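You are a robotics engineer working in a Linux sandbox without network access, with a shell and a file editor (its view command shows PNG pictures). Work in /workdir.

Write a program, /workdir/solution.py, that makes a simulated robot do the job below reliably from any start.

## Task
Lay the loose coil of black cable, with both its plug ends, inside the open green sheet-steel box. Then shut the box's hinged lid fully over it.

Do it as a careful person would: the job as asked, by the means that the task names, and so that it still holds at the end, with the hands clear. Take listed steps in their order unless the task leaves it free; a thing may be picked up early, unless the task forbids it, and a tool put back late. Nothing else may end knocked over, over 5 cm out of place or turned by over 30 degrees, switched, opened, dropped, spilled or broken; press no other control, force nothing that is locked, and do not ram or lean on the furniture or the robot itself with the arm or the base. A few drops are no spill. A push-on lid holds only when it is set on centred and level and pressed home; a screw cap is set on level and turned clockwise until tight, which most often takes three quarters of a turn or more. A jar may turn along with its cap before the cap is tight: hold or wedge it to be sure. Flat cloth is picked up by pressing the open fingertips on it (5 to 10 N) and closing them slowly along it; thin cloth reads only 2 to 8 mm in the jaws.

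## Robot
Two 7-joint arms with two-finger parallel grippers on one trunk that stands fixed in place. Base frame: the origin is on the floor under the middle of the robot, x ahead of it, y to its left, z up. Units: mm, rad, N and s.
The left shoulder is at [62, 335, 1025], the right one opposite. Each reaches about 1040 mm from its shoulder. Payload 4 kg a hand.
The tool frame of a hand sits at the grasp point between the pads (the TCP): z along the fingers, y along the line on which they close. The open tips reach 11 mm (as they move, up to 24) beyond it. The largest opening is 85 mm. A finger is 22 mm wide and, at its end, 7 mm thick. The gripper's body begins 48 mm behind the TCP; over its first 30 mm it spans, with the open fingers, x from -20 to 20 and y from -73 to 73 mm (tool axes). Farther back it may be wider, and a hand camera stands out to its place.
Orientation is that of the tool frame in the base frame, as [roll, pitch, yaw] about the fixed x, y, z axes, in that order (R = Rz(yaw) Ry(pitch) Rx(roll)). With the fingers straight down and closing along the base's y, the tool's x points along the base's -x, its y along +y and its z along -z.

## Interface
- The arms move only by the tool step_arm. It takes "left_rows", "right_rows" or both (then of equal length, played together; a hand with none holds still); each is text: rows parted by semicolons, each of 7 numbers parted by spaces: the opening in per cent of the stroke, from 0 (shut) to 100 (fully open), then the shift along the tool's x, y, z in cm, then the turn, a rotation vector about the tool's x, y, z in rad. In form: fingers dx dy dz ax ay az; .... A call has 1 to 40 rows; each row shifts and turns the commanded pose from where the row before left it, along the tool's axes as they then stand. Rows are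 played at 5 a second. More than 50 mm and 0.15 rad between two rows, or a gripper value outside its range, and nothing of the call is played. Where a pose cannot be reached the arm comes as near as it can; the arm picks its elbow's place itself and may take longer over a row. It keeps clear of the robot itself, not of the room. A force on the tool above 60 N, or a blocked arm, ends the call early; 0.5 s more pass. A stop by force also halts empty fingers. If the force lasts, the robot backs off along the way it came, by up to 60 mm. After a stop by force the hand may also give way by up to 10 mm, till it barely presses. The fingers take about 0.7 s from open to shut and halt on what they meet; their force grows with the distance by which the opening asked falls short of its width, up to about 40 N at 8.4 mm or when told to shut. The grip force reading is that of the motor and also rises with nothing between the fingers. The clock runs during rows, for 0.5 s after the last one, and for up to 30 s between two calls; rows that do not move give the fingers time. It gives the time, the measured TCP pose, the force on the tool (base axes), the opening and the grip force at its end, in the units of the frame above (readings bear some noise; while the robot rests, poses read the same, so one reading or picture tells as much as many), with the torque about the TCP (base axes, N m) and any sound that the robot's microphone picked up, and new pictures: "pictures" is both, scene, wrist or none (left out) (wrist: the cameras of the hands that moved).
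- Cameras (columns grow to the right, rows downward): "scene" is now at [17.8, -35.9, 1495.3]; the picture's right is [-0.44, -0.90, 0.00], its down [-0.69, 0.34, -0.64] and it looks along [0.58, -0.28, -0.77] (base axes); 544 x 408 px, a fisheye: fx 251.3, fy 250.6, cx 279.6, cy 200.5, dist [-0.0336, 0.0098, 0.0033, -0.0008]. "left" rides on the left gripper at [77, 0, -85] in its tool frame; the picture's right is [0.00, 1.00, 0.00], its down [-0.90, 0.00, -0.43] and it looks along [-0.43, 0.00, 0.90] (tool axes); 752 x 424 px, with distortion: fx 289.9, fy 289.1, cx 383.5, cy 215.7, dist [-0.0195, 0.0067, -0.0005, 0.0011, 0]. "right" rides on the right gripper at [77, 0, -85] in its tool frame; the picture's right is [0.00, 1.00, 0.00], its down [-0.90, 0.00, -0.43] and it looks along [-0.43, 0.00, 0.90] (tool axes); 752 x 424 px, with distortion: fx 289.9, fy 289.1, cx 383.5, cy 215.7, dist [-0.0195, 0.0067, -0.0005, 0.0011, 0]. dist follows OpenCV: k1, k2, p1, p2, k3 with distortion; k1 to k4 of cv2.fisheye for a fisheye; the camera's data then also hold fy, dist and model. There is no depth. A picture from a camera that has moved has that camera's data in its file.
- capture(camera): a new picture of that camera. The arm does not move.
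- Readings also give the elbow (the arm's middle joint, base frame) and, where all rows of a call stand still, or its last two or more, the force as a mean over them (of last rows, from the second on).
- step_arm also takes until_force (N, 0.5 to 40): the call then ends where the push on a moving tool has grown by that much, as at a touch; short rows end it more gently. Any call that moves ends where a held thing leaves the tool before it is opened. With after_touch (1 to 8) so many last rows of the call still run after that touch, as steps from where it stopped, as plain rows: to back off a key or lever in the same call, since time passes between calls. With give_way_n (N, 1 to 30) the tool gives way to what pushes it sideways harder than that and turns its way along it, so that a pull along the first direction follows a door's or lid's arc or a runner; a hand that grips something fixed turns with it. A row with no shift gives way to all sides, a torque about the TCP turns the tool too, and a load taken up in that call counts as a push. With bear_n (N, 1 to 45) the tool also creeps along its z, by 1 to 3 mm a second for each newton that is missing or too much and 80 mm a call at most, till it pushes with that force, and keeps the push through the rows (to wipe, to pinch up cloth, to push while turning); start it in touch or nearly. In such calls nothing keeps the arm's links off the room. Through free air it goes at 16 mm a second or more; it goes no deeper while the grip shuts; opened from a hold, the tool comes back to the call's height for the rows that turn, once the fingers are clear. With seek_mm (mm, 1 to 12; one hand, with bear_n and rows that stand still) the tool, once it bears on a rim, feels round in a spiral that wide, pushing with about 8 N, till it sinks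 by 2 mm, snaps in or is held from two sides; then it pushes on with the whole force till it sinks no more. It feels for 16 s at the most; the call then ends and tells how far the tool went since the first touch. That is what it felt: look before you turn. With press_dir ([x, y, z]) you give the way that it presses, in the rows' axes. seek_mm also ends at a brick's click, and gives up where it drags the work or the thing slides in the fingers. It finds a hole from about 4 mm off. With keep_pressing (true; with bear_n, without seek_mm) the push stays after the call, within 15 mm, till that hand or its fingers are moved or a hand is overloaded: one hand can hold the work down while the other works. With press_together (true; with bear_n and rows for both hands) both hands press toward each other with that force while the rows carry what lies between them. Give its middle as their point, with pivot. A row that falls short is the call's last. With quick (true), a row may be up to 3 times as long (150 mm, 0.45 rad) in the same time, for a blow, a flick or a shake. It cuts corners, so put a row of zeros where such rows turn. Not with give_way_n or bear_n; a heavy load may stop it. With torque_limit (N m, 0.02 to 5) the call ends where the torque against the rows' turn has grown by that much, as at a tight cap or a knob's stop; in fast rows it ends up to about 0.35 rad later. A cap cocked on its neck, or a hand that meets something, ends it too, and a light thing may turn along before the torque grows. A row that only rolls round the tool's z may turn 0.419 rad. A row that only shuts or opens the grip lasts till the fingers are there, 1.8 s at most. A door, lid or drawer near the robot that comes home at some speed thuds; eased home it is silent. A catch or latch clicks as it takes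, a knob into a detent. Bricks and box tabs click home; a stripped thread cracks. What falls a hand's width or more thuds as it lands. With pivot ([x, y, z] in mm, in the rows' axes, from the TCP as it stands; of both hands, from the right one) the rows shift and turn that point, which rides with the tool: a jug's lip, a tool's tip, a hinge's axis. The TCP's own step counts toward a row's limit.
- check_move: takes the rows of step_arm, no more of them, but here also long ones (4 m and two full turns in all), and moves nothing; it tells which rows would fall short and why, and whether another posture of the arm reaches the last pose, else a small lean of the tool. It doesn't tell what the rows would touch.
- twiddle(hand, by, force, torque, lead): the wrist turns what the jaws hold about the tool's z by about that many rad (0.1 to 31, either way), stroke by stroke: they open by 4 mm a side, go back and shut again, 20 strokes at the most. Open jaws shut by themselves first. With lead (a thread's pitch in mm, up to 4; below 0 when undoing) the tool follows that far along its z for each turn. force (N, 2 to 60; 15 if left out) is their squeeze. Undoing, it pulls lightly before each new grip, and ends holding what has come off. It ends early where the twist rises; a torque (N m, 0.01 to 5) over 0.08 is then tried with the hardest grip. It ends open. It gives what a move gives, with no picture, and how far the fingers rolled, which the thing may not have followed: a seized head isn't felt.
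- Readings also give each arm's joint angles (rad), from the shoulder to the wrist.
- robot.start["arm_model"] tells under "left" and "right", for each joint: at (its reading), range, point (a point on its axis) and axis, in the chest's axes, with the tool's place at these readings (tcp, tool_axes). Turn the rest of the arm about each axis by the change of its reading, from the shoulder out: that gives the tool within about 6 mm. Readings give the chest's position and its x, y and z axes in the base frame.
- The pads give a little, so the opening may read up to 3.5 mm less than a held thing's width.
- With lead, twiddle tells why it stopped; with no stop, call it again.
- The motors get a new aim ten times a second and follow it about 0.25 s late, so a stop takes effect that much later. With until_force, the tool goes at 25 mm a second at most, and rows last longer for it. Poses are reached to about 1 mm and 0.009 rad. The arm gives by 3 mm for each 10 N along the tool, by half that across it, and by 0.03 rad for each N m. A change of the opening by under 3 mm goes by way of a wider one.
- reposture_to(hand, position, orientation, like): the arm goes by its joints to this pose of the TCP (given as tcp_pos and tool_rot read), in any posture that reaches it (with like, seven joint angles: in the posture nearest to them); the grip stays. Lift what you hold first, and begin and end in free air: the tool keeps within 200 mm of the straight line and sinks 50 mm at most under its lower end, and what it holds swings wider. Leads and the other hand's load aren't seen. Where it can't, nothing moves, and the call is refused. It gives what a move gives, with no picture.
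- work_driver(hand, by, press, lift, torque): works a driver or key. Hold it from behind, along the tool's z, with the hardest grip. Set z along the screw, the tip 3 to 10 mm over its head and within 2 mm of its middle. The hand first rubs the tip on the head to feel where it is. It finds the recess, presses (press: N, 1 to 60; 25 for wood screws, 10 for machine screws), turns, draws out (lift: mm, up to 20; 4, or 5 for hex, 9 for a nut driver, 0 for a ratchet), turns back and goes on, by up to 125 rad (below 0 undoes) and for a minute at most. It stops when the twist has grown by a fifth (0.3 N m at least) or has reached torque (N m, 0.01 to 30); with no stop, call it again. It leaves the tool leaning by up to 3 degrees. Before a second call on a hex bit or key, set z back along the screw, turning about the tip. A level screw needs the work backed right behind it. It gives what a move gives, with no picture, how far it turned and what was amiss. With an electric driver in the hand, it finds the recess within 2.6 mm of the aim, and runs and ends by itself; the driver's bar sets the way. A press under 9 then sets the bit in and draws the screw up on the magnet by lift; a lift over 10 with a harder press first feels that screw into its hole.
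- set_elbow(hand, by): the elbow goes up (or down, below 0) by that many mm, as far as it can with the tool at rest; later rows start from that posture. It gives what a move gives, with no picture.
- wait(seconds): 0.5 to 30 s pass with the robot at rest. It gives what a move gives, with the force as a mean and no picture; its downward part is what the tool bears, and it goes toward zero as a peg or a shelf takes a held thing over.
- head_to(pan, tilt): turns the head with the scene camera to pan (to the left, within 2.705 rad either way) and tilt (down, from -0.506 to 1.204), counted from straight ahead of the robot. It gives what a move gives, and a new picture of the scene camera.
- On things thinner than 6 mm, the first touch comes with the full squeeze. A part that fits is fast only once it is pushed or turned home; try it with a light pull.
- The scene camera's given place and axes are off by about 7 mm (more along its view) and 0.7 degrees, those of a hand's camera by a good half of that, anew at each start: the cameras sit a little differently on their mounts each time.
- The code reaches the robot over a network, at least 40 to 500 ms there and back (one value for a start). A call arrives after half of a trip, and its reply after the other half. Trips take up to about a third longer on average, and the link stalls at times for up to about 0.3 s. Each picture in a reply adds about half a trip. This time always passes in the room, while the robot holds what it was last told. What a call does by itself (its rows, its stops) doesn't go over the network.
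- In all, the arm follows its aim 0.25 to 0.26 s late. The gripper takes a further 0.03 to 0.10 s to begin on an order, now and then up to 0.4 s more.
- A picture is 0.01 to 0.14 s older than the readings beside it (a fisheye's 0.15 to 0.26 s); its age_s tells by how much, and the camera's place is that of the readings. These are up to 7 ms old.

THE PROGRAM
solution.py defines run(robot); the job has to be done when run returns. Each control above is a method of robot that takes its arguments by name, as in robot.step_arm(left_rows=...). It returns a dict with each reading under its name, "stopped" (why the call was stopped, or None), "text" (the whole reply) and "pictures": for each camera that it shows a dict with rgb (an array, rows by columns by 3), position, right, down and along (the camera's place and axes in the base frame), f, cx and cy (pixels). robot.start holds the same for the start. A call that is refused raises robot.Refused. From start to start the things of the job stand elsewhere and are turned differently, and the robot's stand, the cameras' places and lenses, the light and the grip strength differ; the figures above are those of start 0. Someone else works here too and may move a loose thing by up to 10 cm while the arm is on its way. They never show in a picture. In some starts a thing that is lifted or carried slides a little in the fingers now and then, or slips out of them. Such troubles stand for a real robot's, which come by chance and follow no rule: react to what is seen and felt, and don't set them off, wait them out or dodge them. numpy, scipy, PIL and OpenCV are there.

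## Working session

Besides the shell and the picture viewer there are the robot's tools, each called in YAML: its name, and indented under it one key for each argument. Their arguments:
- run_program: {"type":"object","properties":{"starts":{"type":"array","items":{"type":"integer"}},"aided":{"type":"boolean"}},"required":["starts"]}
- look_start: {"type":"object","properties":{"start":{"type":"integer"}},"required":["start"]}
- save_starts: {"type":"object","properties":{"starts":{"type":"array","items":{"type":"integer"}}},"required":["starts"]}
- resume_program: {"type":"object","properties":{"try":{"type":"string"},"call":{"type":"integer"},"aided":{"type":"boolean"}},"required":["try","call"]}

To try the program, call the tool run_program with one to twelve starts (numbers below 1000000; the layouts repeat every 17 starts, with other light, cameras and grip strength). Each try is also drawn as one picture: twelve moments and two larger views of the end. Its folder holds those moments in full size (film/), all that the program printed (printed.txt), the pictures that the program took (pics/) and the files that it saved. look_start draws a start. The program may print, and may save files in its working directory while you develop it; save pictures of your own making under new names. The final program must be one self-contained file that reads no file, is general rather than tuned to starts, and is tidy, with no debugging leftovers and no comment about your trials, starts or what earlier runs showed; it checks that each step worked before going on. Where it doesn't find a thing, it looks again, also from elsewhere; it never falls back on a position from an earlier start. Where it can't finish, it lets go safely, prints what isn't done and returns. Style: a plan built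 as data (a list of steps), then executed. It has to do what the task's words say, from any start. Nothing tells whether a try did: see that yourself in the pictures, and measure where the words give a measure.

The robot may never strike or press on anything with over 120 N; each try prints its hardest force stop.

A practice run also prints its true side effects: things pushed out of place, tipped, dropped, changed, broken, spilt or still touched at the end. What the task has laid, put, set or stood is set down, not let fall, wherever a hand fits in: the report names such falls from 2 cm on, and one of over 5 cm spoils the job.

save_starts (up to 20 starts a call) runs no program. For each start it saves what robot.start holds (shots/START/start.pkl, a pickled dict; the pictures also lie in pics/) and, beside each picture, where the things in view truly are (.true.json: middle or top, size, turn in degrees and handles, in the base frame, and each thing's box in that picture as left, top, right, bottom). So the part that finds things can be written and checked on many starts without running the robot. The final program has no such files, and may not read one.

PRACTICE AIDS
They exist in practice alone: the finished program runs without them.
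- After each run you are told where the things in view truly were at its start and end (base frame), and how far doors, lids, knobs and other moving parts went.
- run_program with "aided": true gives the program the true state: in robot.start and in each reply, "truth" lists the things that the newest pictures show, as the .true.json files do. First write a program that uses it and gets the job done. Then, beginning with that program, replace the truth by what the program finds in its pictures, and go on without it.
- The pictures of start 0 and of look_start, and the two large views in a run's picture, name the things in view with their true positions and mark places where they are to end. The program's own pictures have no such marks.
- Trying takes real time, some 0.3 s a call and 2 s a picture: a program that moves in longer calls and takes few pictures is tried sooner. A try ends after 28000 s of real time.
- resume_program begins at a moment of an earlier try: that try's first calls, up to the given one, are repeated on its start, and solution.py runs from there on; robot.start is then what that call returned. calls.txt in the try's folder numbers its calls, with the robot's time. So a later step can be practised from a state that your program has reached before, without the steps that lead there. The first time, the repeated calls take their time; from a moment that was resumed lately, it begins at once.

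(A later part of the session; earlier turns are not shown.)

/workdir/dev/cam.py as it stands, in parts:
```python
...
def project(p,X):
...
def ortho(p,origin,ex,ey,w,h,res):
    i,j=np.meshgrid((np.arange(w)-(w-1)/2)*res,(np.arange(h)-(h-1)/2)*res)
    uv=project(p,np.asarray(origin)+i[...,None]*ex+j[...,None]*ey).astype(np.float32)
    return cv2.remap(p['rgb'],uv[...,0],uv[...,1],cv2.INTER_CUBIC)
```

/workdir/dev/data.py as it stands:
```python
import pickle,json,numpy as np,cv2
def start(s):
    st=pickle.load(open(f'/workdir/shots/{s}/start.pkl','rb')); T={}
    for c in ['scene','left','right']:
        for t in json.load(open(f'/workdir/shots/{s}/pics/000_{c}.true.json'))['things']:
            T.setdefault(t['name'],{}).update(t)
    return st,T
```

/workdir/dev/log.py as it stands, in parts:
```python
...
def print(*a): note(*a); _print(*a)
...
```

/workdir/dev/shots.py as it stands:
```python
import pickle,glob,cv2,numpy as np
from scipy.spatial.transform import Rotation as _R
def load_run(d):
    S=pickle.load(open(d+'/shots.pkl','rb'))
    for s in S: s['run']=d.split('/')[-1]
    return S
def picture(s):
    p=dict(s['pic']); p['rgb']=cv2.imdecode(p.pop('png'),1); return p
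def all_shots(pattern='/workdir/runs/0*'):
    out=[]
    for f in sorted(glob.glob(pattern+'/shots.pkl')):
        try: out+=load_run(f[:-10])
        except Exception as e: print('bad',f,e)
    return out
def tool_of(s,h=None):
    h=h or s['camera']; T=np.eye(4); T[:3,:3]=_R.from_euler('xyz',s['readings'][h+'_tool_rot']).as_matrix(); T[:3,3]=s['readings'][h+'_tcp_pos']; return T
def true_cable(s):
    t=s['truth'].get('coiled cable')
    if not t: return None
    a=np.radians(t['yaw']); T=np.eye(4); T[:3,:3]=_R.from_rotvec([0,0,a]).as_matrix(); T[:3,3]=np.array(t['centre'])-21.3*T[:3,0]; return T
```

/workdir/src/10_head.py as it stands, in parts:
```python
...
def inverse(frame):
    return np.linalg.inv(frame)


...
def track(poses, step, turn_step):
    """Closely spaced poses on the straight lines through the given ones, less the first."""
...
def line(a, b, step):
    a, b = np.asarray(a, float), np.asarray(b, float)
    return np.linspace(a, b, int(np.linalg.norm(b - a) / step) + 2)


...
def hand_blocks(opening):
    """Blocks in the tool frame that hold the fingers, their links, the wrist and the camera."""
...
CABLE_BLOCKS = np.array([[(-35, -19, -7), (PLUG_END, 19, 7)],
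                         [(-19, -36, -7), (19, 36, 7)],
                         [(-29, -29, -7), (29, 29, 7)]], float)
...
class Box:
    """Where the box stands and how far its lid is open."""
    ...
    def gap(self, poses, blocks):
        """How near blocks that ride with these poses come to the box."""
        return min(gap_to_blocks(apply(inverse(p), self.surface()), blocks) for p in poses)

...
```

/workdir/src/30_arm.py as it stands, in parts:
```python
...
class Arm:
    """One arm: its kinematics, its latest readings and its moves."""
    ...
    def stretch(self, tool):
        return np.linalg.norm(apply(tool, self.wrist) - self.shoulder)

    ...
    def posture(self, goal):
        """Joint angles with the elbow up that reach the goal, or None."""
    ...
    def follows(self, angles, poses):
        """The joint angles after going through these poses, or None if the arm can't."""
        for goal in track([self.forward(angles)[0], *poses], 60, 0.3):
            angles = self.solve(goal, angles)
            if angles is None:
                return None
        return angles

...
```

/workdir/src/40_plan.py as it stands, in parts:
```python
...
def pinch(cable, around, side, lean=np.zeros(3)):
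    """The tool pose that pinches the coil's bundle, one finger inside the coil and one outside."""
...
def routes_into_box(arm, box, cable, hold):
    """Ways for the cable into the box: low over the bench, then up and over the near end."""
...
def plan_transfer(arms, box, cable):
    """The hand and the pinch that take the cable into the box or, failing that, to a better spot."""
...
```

View /tmp/m.png

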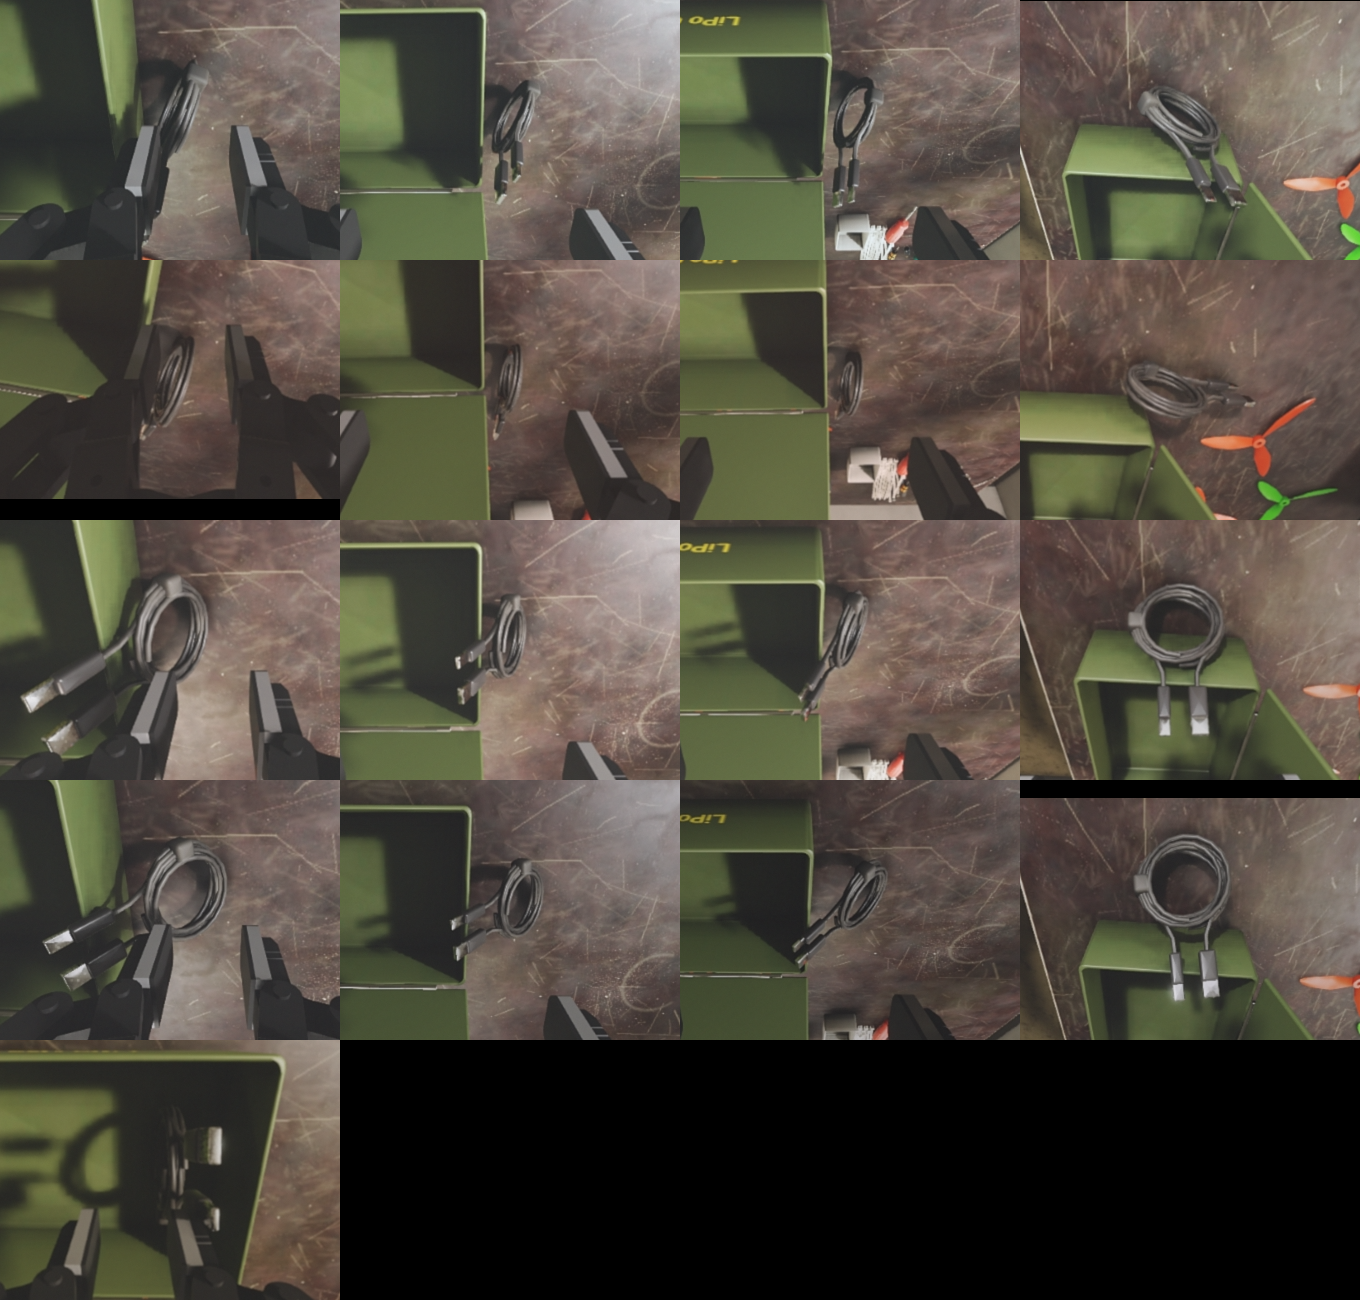

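```bash
cd /workdir; grep -E "^ *(4[1-9]|5[0-6]) " runs/009_start11/printed.txt | cut -c1-130; cat > /tmp/t2.py <<'E'
import sys,time; sys.path.insert(0,'/workdir/dev')
from data import *; from shots import *
exec(''.join(open(f'/workdir/src/{f}').read() for f in ['10_head.py','30_arm.py','40_plan.py']))
np.set_printoptions(precision=2,suppress=True,linewidth=170)
class O: pass
st,T=start(11); rig=O(); rig.robot=O(); rig.robot.start=st
s=[s for s in load_run('/workdir/runs/009_start11') if s['n']==49][0]
rig.readings=s['readings']
arms=[Arm(rig,'right'),Arm(rig,'left')]; arm=arms[0]
box=Box(*s['box']); cable=true_cable(s); hold=s['hold']
p=plan_transfer(arms,box,cable); print(p.arm.name,p.around,p.side,p.lean,p.arm.posture(p.hover),arm.angles)
for h in (hold,inverse(cable)@pinch(cable,p.around,p.side,p.lean)):
  for i,route in enumerate(routes_into_box(arm,box,cable,h)):
    way = track([*route.to_box, *route.over, route.goal], 20, 0.2); tools=[q@h for q in way]
    print(i,len(route.to_box),round(max(arm.stretch(p) for p in tools)),round(box.gap(way,CABLE_BLOCKS),1),round(box.gap(tools,hand_blocks(14)),1),arm.follows(arm.angles,[p @ h for p in (*route.to_box, *route.over, route.goal)]))
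    if i>9: break
E
python3 /tmp/t2.py; grep -vE "PIC" runs/010_start34/log.txt | sed -e 's/F\[[^]]*\]//' | sed -n '36,62p' | cut -c1-170
```

```text
 41        find_cable PIC right ([548.0, 44.0, 787.0], 19.0, 0) ([693.0, -156.0, 817.0], -45.0) 105.0
 42   80.4 reach_for_cable r [499.9, 30.1, 879.9] w42.1 F[0.1, 0.1, 0.4] q[ 0.5  0.8 -0.4  1.3  0.3  1.1 -2.1]  
 43        reach_for_cable PIC right ([548.0, 44.0, 787.0], 19.0, 0) ([693.0, -156.0, 817.0], -45.0) 105.0
 44   81.8 pinch_cable r [502.5, 27.6, 830.4] w41.5 F[-0.1, 1.3, 0.8] q[ 0.5  0.8 -0.4  1.3  0.3  1.  -2.1]  
 45        pinch_cable PIC right ([548.0, 44.0, 787.0], 19.0, 0) ([693.0, -156.0, 817.0], -45.0) 105.0
 46   84.6 pinch_cable r [502.6, 28.1, 802.2] w42.0 F[-1.1, -0.3, 1.0] q[ 0.5  0.9 -0.3  1.4  0.3  1.  -2.1] stopped in row 9 (rig
 47   85.5 pinch_cable r [502.2, 27.7, 805.0] w41.3 F[0.2, -0.5, 0.4] q[ 0.5  0.9 -0.3  1.4  0.3  1.  -2.1]  
 48   87.4 pinch_cable r [502.2, 27.8, 805.2] w14.2 F[-0.1, 0.1, -0.2] q[ 0.5  0.9 -0.3  1.4  0.3  1.  -2.1]  
 49        pinch_cable PIC right ([549.0, 44.0, 787.0], 19.0, 0) ([693.0, -156.0, 817.0], -45.0) 105.0
 50   90.1 carry_cable r [502.1, 27.6, 828.4] w14.2 F[0.0, -0.2, 0.0] q[ 0.5  0.8 -0.3  1.3  0.3  1.  -2.1]  
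 51        carry_cable PIC right ([548.0, 44.0, 810.0], 19.0, 0) ([693.0, -156.0, 817.0], -45.0) 105.0
 52   91.3 carry_cable r [501.4, 29.9, 831.3] w14.2 F[-0.4, 0.5, 0.1] q[ 0.5  0.8 -0.3  1.3  0.3  1.  -2.1]  
 53        carry_cable PIC right ([548.0, 46.0, 813.0], 19.0, 0) ([693.0, -156.0, 817.0], -45.0) 105.0
 54   94.1 set_cable_down r [500.5, 28.2, 805.3] w14.2 F[0.7, -0.7, 0.8] q[ 0.5  0.9 -0.3  1.4  0.3  0.9 -2.1] stopped in row 9 (r
 55   95.8 set_cable_down r [500.5, 28.2, 805.3] w32.3 F[0.6, -0.8, 0.5] q[ 0.5  0.9 -0.3  1.4  0.3  0.9 -2.1]  
 56   97.2 set_cable_down r [500.2, 28.6, 900.1] w32.3 F[-0.1, 0.1, -0.5] q[ 0.5  0.8 -0.3  1.3  0.3  1.2 -2.1]  
right 3.141592653589793 1 [ 0.  0. -0.] [ 0.68  0.76 -0.    1.28  0.    1.11 -1.92] [ 0.5   0.88 -0.34  1.35  0.32  0.95 -2.15]
0 5 671 18.0 9.9 None
1 15 671 18.0 9.9 None
2 5 671 18.0 9.9 None
3 15 671 18.0 9.9 None
4 5 671 18.0 9.9 None
5 15 671 18.0 9.9 None
6 5 671 18.0 9.9 None
7 15 671 18.0 9.9 None
0 5 672 18.0 10.3 None
1 15 672 18.0 10.3 None
2 5 672 18.0 10.3 None
3 15 672 18.0 10.3 None
4 5 672 18.0 10.3 None
5 15 672 18.0 10.3 None
6 5 672 18.0 10.3 None
7 15 672 18.0 10.3 None
 50  110.2 _run r [582.9, -140.3, 1120.5] w85.3  q[ 0.3  0.3  0.2  1.4 -0.3  1.1 -2.4]  
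 51  123.4 _run r [574.7, -70.5, 1119.4] w85.3  q[ 0.6  0.6 -0.   0.9  0.4  1.6  1.8]  
 52  125.2 _run r [590.3, -59.1, 980.4] w85.3  q[ 0.6  0.7 -0.   1.2  0.4  1.3  1.7]  
 54  127.2 _run r [558.7, -47.8, 991.5] w85.3  q[ 0.4  0.7 -0.2  1.1  0.1  1.4  1.9]  
 56  130.7 _run r [594.4, -20.0, 881.2] w42.3  q[ 0.5  0.9 -0.1  1.   0.1  1.2  1.8]  
 58  132.6 _run r [595.6, -18.2, 830.5] w42.3  q[ 0.5  0.9 -0.1  1.1  0.1  1.1  1.8]  
 60  135.7 _run r [596.2, -20.1, 802.1] w42.3  q[ 0.5  1.  -0.1  1.1  0.1  1.1  1.8] stopped in row 9 (right hand): the force on the tool changed by as much as was asked 
 61  136.7 _run r [595.7, -20.2, 804.5] w42.3  q[ 0.5  1.  -0.1  1.1  0.1  1.1  1.8]  
 62  139.2 _run r [595.5, -20.4, 804.9] w13.1  q[ 0.5  1.  -0.1  1.1  0.1  1.1  1.8]  
 64  148.8 _run r [483.2, 34.3, 830.3] w13.1  q[ 1.1  0.9  0.7  1.4 -0.6  1.1 -1.6]  
 65  152.0 _run r [485.8, 66.0, 843.4] w0.0  q[ 1.2  1.   1.   1.3 -0.8  1.3 -2.6] stopped in row 13 (right hand): the held thing left the tool 
setback the right hand was stopped in row 13 (right hand): the held thing left the tool; the commanded pose is now the measured one
 66  155.2 _run r [448.0, 32.6, 1120.6] w0.0  q[ 1.2  0.7  1.1  0.9 -0.6  1.8 -2.8]  
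 67  171.3 _run r [468.6, 14.6, 1119.9] w0.0  q[ 0.7  0.6 -0.1  0.9  0.   1.7  2.5]  
 68  172.9 _run r [507.5, 46.9, 1031.5] w85.5  q[ 0.7  0.7 -0.1  0.9  0.1  1.6  2.5]  
 70  178.9 _run r [478.9, 72.7, 879.6] w42.3  q[ 1.   0.8  0.5  1.2 -0.4  1.2  0.3]  
 72  180.5 _run r [478.7, 73.2, 831.2] w42.3  q[ 1.   0.9  0.4  1.3 -0.4  1.1  0.3]  
 74  183.8 _run r [479.4, 73.8, 802.0] w42.3  q[ 1.   0.9  0.4  1.3 -0.4  1.   0.3] stopped in row 9 (right hand): the force on the tool changed by as much as was asked 
 75  184.8 _run r [478.2, 73.4, 804.7] w42.3  q[ 1.   0.9  0.4  1.3 -0.4  1.   0.3]  
 76  186.8 _run r [478.4, 73.5, 804.9] w14.0  q[ 1.   0.9  0.4  1.3 -0.4  1.   0.3]  
 78  193.6 _run r [580.3, -9.8, 830.3] w0.0  q[ 0.9  1.   0.9  1.2 -0.8  1.3 -1.7] stopped in row 28 (right hand): the held thing left the tool 
setback the right hand was stopped in row 28 (right hand): the held thing left the tool; the commanded pose is now the measured one
 79  195.0 _run r [580.2, -10.6, 880.4] w0.0  q[ 0.9  1.   0.9  1.1 -0.7  1.4 -1.7]  
 80  197.0 _run r [552.8, -6.4, 1018.4] w85.2  q[ 0.9  0.8  1.   0.9 -0.7  1.6 -1.8]  
 82  199.8 _run r [563.5, 14.4, 879.8] w42.5  q[ 1.   1.   0.8  1.1 -0.7  1.3 -1.3]  
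 84  201.5 _run r [562.7, 14.6, 829.5] w42.5  q[ 1.   1.   0.8  1.2 -0.7  1.2 -1.3]  
 86  204.7 _run r [564.3, 15.6, 802.1] w42.5  q[ 1.   1.   0.8  1.2 -0.7  1.2 -1.3] stopped in row 9 (right hand): the force on the tool changed by as much as was asked 
```

```bash
cd /workdir; cat > /tmp/v.py <<'E'
import sys; sys.path.insert(0,'/workdir/dev')
from shots import *
from cam import *
S=all_shots()
ims=[];seen=set()
for s in S:
    C=true_cable(s)
    if s['step']=='reach_for_cable' and s['run'] not in seen and C is not None:
        seen.add(s['run']); p=picture(s)
        for k in ['position','right','down','along','dist']: p[k]=np.array(p[k],float)
        im=ortho(p,C[:3,3]+25*C[:3,0],C[:3,0],-C[:3,1],360,220,0.4)[:,:,::-1].copy()
        for x in (-34,0,34,53,88): cv2.line(im,(int(179.5+(x-25)/.4),0),(int(179.5+(x-25)/.4),12),(0,255,255))
        for y in (-34,-12,0,12,34): cv2.line(im,(348,int(109.5+y/.4)),(359,int(109.5+y/.4)),(0,255,255))
        cv2.circle(im,(int(179.5-25/.4),110),2,(0,0,255),-1)
        ims.append(im)
ims=ims[:16]
cv2.imwrite('/tmp/m.png',np.vstack([np.hstack(ims[i:i+4]) for i in range(0,16,4)]))
E
python3 /tmp/v.py
```

```text
(no output)
```

View /tmp/m.png

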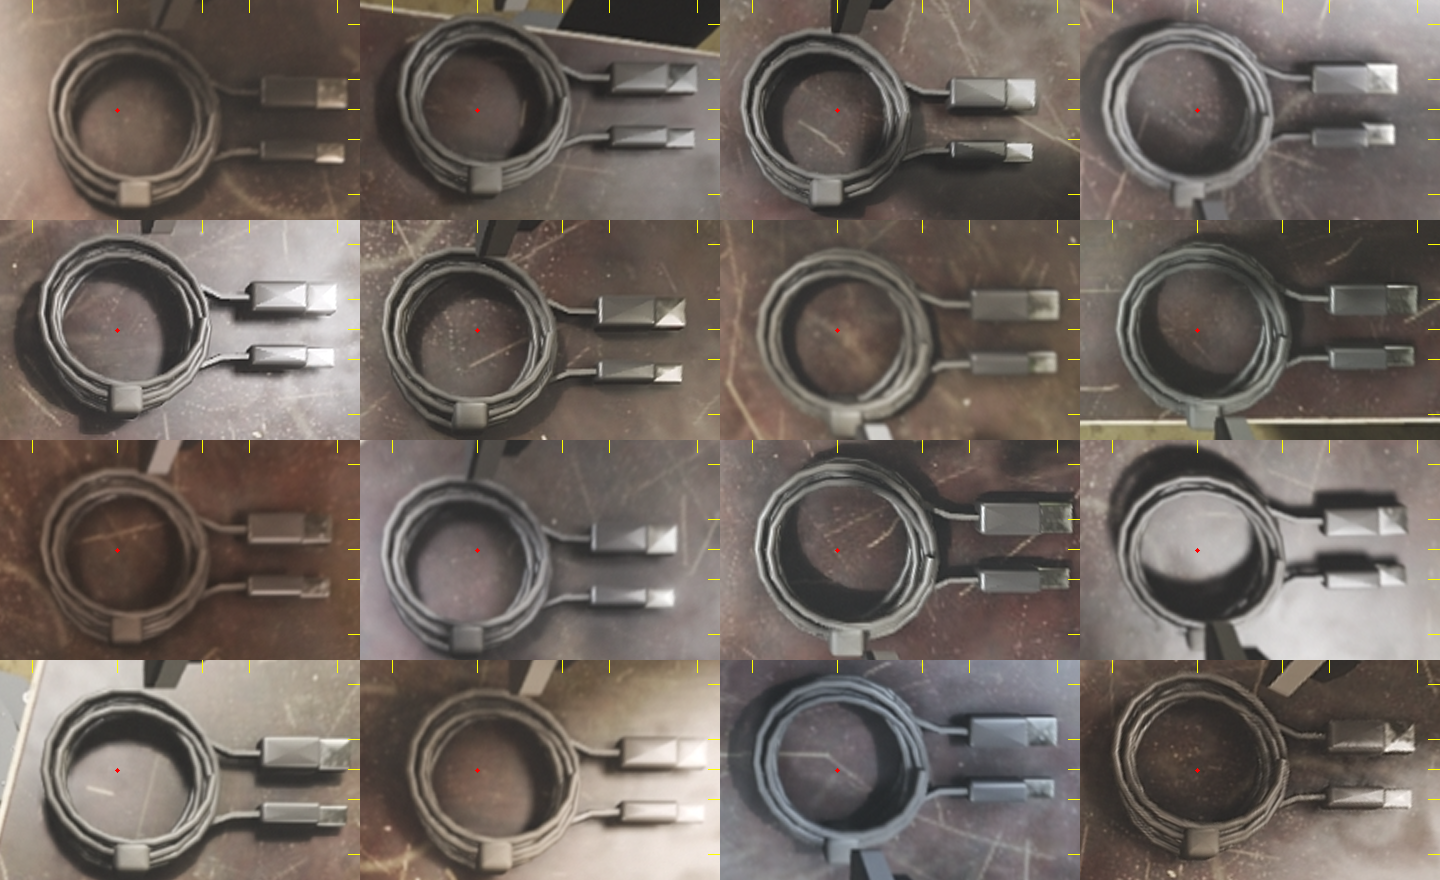

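```bash
cd /workdir; cat > /tmp/v.py <<'E'
import sys; sys.path.insert(0,'/workdir/dev')
from shots import *
from cam import *
S=[s for s in load_run('/workdir/runs/010_start22') if s['camera']=='right']
ims=[]
def tip(w): return 24.5-(w-10)**2/417
for w0 in (85,42,14):
    A=[s for s in S if abs(s['readings']['right_width']-w0)<2]
    im=np.median([picture(s)['rgb'] for s in A],0); im=(255*(im/255)**0.6).astype(np.uint8)[200:,:,::-1]
    im=cv2.resize(im,None,fx=2,fy=2,interpolation=cv2.INTER_CUBIC)
    s=A[0]; p=picture(s); T=tool_of(s); w=np.mean([a['readings']['right_width'] for a in A]); t=tip(w); h=w/2
    for k in ['position','right','down','along','dist']: p[k]=np.array(p[k],float)
    def seg(a,b,c):
        P=project(p,np.linspace(a,b,5)@T[:3,:3].T+T[:3,3]); P=((P-[0,200])*2+.5)
        cv2.polylines(im,[(P*16).astype(np.int32)],False,c,1,cv2.LINE_AA,4)
    sg=1
    seg((-11,h,t),(11,h,t),(0,0,255)); seg((11,h,t),(11,h,t-37),(0,0,255)); seg((11,h+7,t),(11,h+7,t-37),(0,0,255)); seg((11,h,t),(11,h+7,t),(0,0,255)); seg((-11,h,t),(-11,h,t-37),(0,0,255))
    print(len(A),w)
    ims.append(im)
cv2.imwrite('/tmp/m.png',np.vstack(ims))
E
python3 /tmp/v.py
```

```text
13 85.16153846153844
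12 42.23333333333333
6 14.433333333333335
```

View /tmp/m.png

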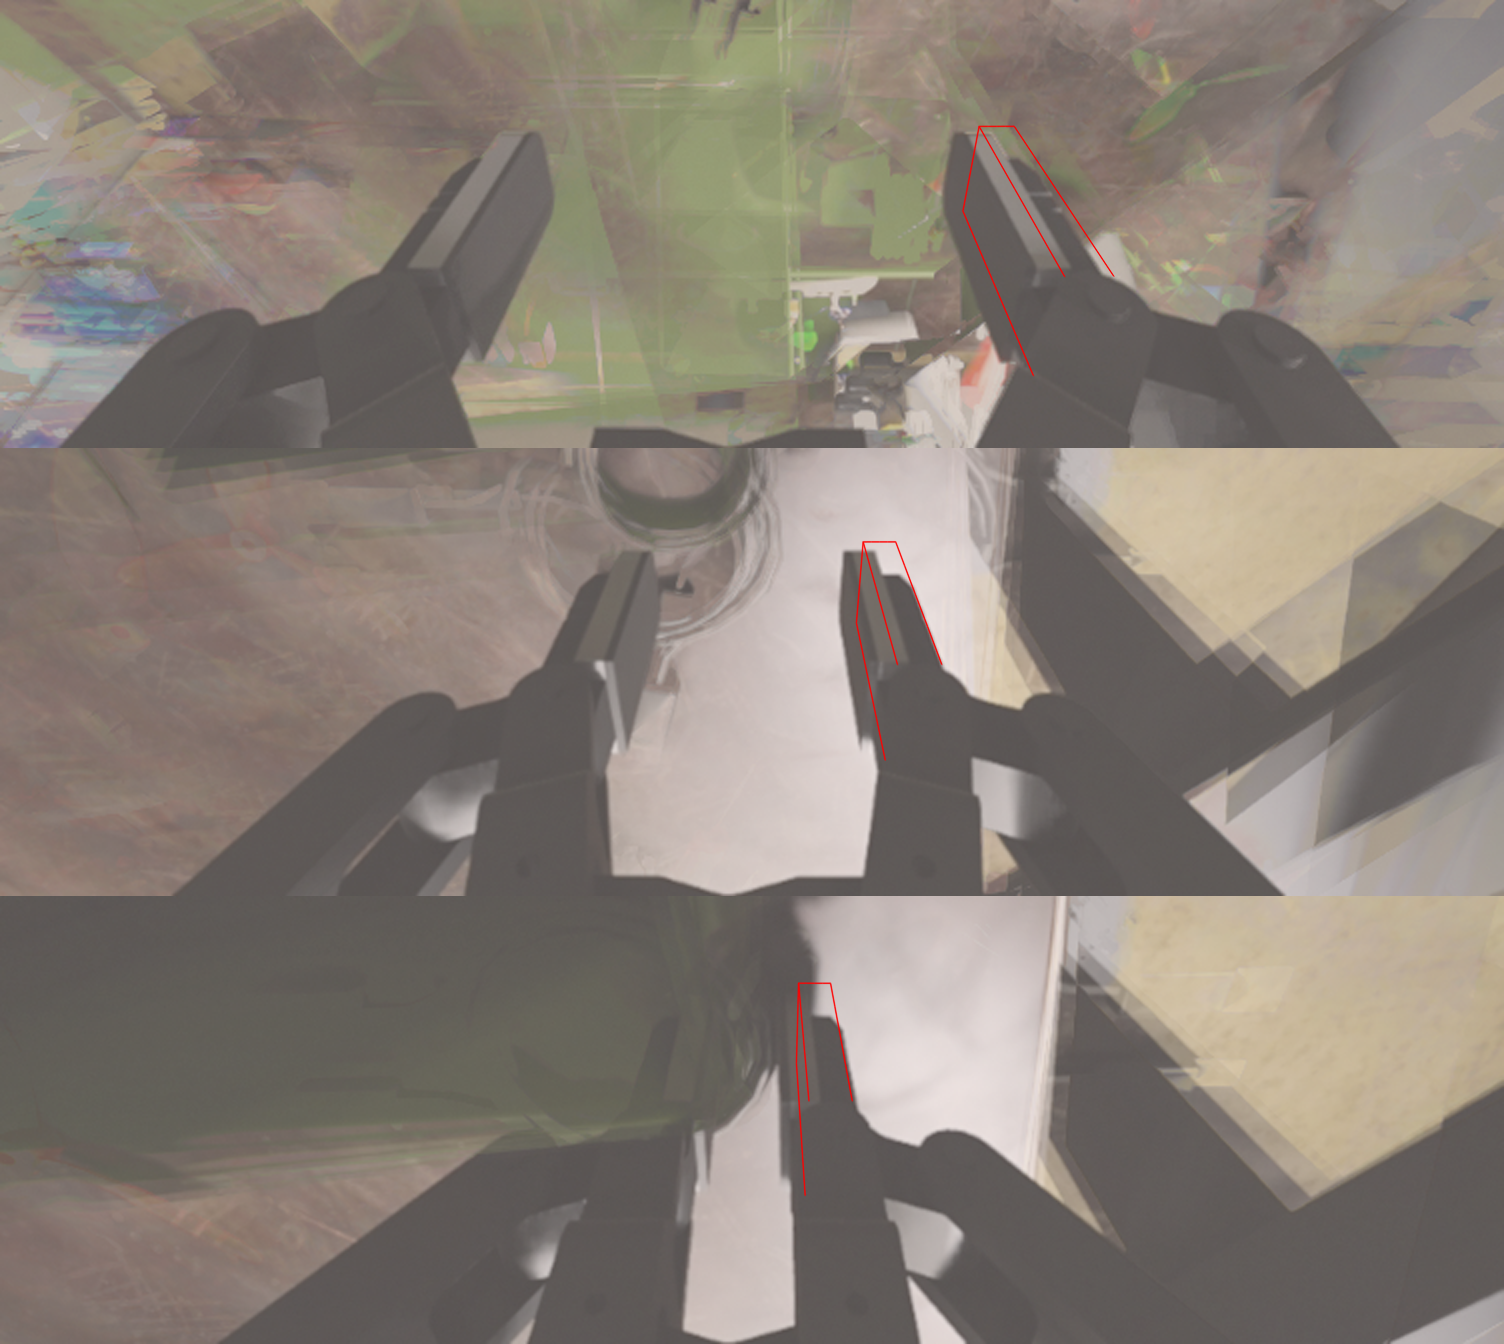

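```bash
cd /workdir; cat > dev/exp1.py <<'E'
import sys,time; sys.path.insert(0,'/workdir/dev')
from shots import *
exec(open('/workdir/src/10_head.py').read())
np.set_printoptions(precision=2,suppress=True,linewidth=170)
PAR=dict(s0=0.7,k=1.5,off=10,chroma=1.0)
class View:
    def __init__(self, picture):
        self.place = np.array(picture["position"], float)
        self.axes = np.array([picture[key] for key in ("right", "down", "along")], float)
        self.lens = picture
        self.rgb=picture['rgb']
        c = np.log(cv2.GaussianBlur(picture["rgb"].astype(np.float32), (0, 0), PAR['s0']) + PAR['off'])
        grey=c.mean(2,keepdims=True); c=np.concatenate([grey,PAR['chroma']*cv2.GaussianBlur(c-grey,(0,0),1.0)],2)
        gx=cv2.Scharr(c,cv2.CV_32F,1,0); gy=cv2.Scharr(c,cv2.CV_32F,0,1)
        e=(gx*gx+gy*gy).sum(2)
        self.field=np.dstack([(gy*gy-gx*gx).sum(2),-2*(gx*gy).sum(2)])/(e+PAR['k']**2*np.median(e))[...,None]
        self._b={}
    def project(self, points):
        x, y, z = np.moveaxis((points - self.place.astype(points.dtype)) @ self.axes.T.astype(points.dtype), -1, 0)
        k,L = self.lens["dist"],self.lens
        k=[float(v) for v in k]
        if L["model"] == "fisheye":
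            r = np.hypot(x, y) + 1e-6; t = np.arctan2(r, z); t2 = t * t
            s = t * (1 + t2 * (k[0] + t2 * (k[1] + t2 * (k[2] + t2 * k[3])))) / r
            a, b = x * s, y * s
        else:
            z = np.maximum(z, 1); x=np.clip(x/z,-2,2); y=np.clip(y/z,-2,2); r2 = x * x + y * y; s = 1 + r2 * (k[0] + r2 * (k[1] + r2 * k[4]))
            a = x * s + 2 * k[2] * x * y + k[3] * (r2 + 2 * x * x); b = y * s + k[2] * (r2 + 2 * y * y) + 2 * k[3] * x * y
        return L["cx"] + L["f"] * a, L["cy"] + L["fy"] * b
    def support(self, points, tangents, blur):
        if blur not in self._b: self._b[blur]=cv2.GaussianBlur(self.field,(0,0),blur)
        points=np.asarray(points,np.float32); sh=points.shape[:-1]
        u,v=self.project(points); du,dv=self.project(points+np.asarray(tangents,np.float32)); du-=u; dv-=v
        n=u.size; w=sh[-1]
        uu=u.reshape(-1,w); vv=v.reshape(-1,w)
        f=np.concatenate([cv2.remap(self._b[blur],uu[i:i+30000],vv[i:i+30000],cv2.INTER_LINEAR) for i in range(0,len(uu),30000)]).reshape(*sh,2)
        return (f[...,0]*(du*du-dv*dv)+f[...,1]*2*du*dv)/(du*du+dv*dv+1e-6)
def ring(radii,n):
    a=np.linspace(0,2*np.pi,n,endpoint=False); e=np.c_[np.cos(a),np.sin(a),0*a]; t=np.c_[-np.sin(a),np.cos(a),0*a]
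    return np.vstack([e*r for r in radii]),np.vstack([t]*len(radii))
if __name__=='__main__':
    S=[s for s in all_shots() if s['camera']!='scene' and true_cable(s) is not None and not 12<s['truth']['coiled cable']['tilt']<168 and s['step'] in('find_box','find_cable','reach_for_cable','check_cable')]
    print(len(S))
    P,T=ring((25,29,33),32)
    g=np.stack(np.meshgrid(np.arange(-200,201,4),np.arange(-200,201,4)),-1).reshape(-1,2); g=np.c_[g,0*g[:,0]]
    for par in [dict(),dict(k=0.7),dict(k=3),dict(s0=0.4),dict(s0=1.1),dict(chroma=0),dict(chroma=2.5)]:
        PAR.update(dict(s0=0.7,k=1.5,off=10,chroma=1.0)); PAR.update(par); res=[]; t0=time.time()
        for s in S[::2]:
            v=View(picture(s)); C=true_cable(s); u,w=v.project(C[:3,3])
            if not(40<u<710 and 40<w<250): continue
            sc=v.support(C[:3,3]+g[:,None]+P,T,1.2).mean(1); d=np.linalg.norm(g,axis=1)
            res.append((sc[d<14].max(),sc[d>20].max(),np.linalg.norm(v.place-C[:3,3])))
        r=np.array(res); print(par,len(r),'true pct',np.percentile(r[:,0],[0,5,50]),'false',np.percentile(r[:,1],[50,95,100]),'wrong',(r[:,0]<r[:,1]).sum(),'ratio',np.percentile(r[:,0]/r[:,1],[0,5,25,50]),'%.2fs'%((time.time()-t0)/len(r)))
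E
python3 dev/exp1.py
```

```text
111
{} 54 true pct [0.4  0.45 0.62] false [0.31 0.45 0.52] wrong 0 ratio [1.1  1.14 1.49 1.94] 0.26s
{'k': 0.7} 54 true pct [0.45 0.5  0.67] false [0.36 0.51 0.57] wrong 0 ratio [1.06 1.1  1.41 1.8 ] 0.26s
{'k': 3} 54 true pct [0.31 0.37 0.54] false [0.24 0.38 0.41] wrong 0 ratio [1.01 1.17 1.63 2.27] 0.25s
{'s0': 0.4} 54 true pct [0.4  0.47 0.63] false [0.29 0.44 0.49] wrong 0 ratio [1.08 1.18 1.58 2.08] 0.26s
{'s0': 1.1} 54 true pct [0.39 0.44 0.6 ] false [0.33 0.47 0.53] wrong 0 ratio [1.03 1.13 1.39 1.78] 0.25s
{'chroma': 0} 54 true pct [0.39 0.45 0.61] false [0.31 0.45 0.52] wrong 0 ratio [1.07 1.12 1.5  1.88] 0.25s
{'chroma': 2.5} 54 true pct [0.42 0.46 0.63] false [0.3  0.47 0.51] wrong 0 ratio [1.06 1.17 1.51 1.99] 0.24s
```

```bash
cd /workdir; cat > /tmp/e.py <<'E'
import sys; sys.path.insert(0,'/workdir/dev')
from exp1 import *
S=[s for s in all_shots() if s['camera']!='scene' and true_cable(s) is not None and not 12<s['truth']['coiled cable']['tilt']<168 and s['step'] in('find_box','find_cable','reach_for_cable','check_cable')]
P,T=ring((25,29,33),32); PAR.update(s0=0.5,chroma=0,k=2)
g=np.stack(np.meshgrid(np.arange(-200,201,4),np.arange(-200,201,4)),-1).reshape(-1,2); g=np.c_[g,0*g[:,0]]
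res=[]
for s in S:
    v=View(picture(s)); C=true_cable(s); u,w=v.project(C[:3,3])
    if not(40<u<710 and 40<w<250): continue
    sc=v.support(C[:3,3]+g[:,None]+P,T,1.2).mean(1); d=np.linalg.norm(g,axis=1)
    a=np.argmax(sc*(d<14)); b=np.argmax(sc*(d>20)); im=v.rgb[:,:,::-1].copy()
    for i,c in((a,(0,255,0)),(b,(0,0,255))):
        for x,y in zip(*v.project(C[:3,3]+g[i]+P[64:]*1.15)): cv2.circle(im,(int(x),int(y)),1,c,-1)
    cv2.putText(im,'%s %d %.2f %.2f'%(s['run'],s['n'],sc[a],sc[b]),(5,15),0,0.5,(0,255,255))
    res.append((sc[a]/sc[b],im))
res.sort(key=lambda r:r[0])
cv2.imwrite('/tmp/m.png',np.vstack([np.hstack([r[1] for r in res[i:i+2]]) for i in range(0,6,2)]))
E
python3 /tmp/e.py
```

```text
(no output)
```

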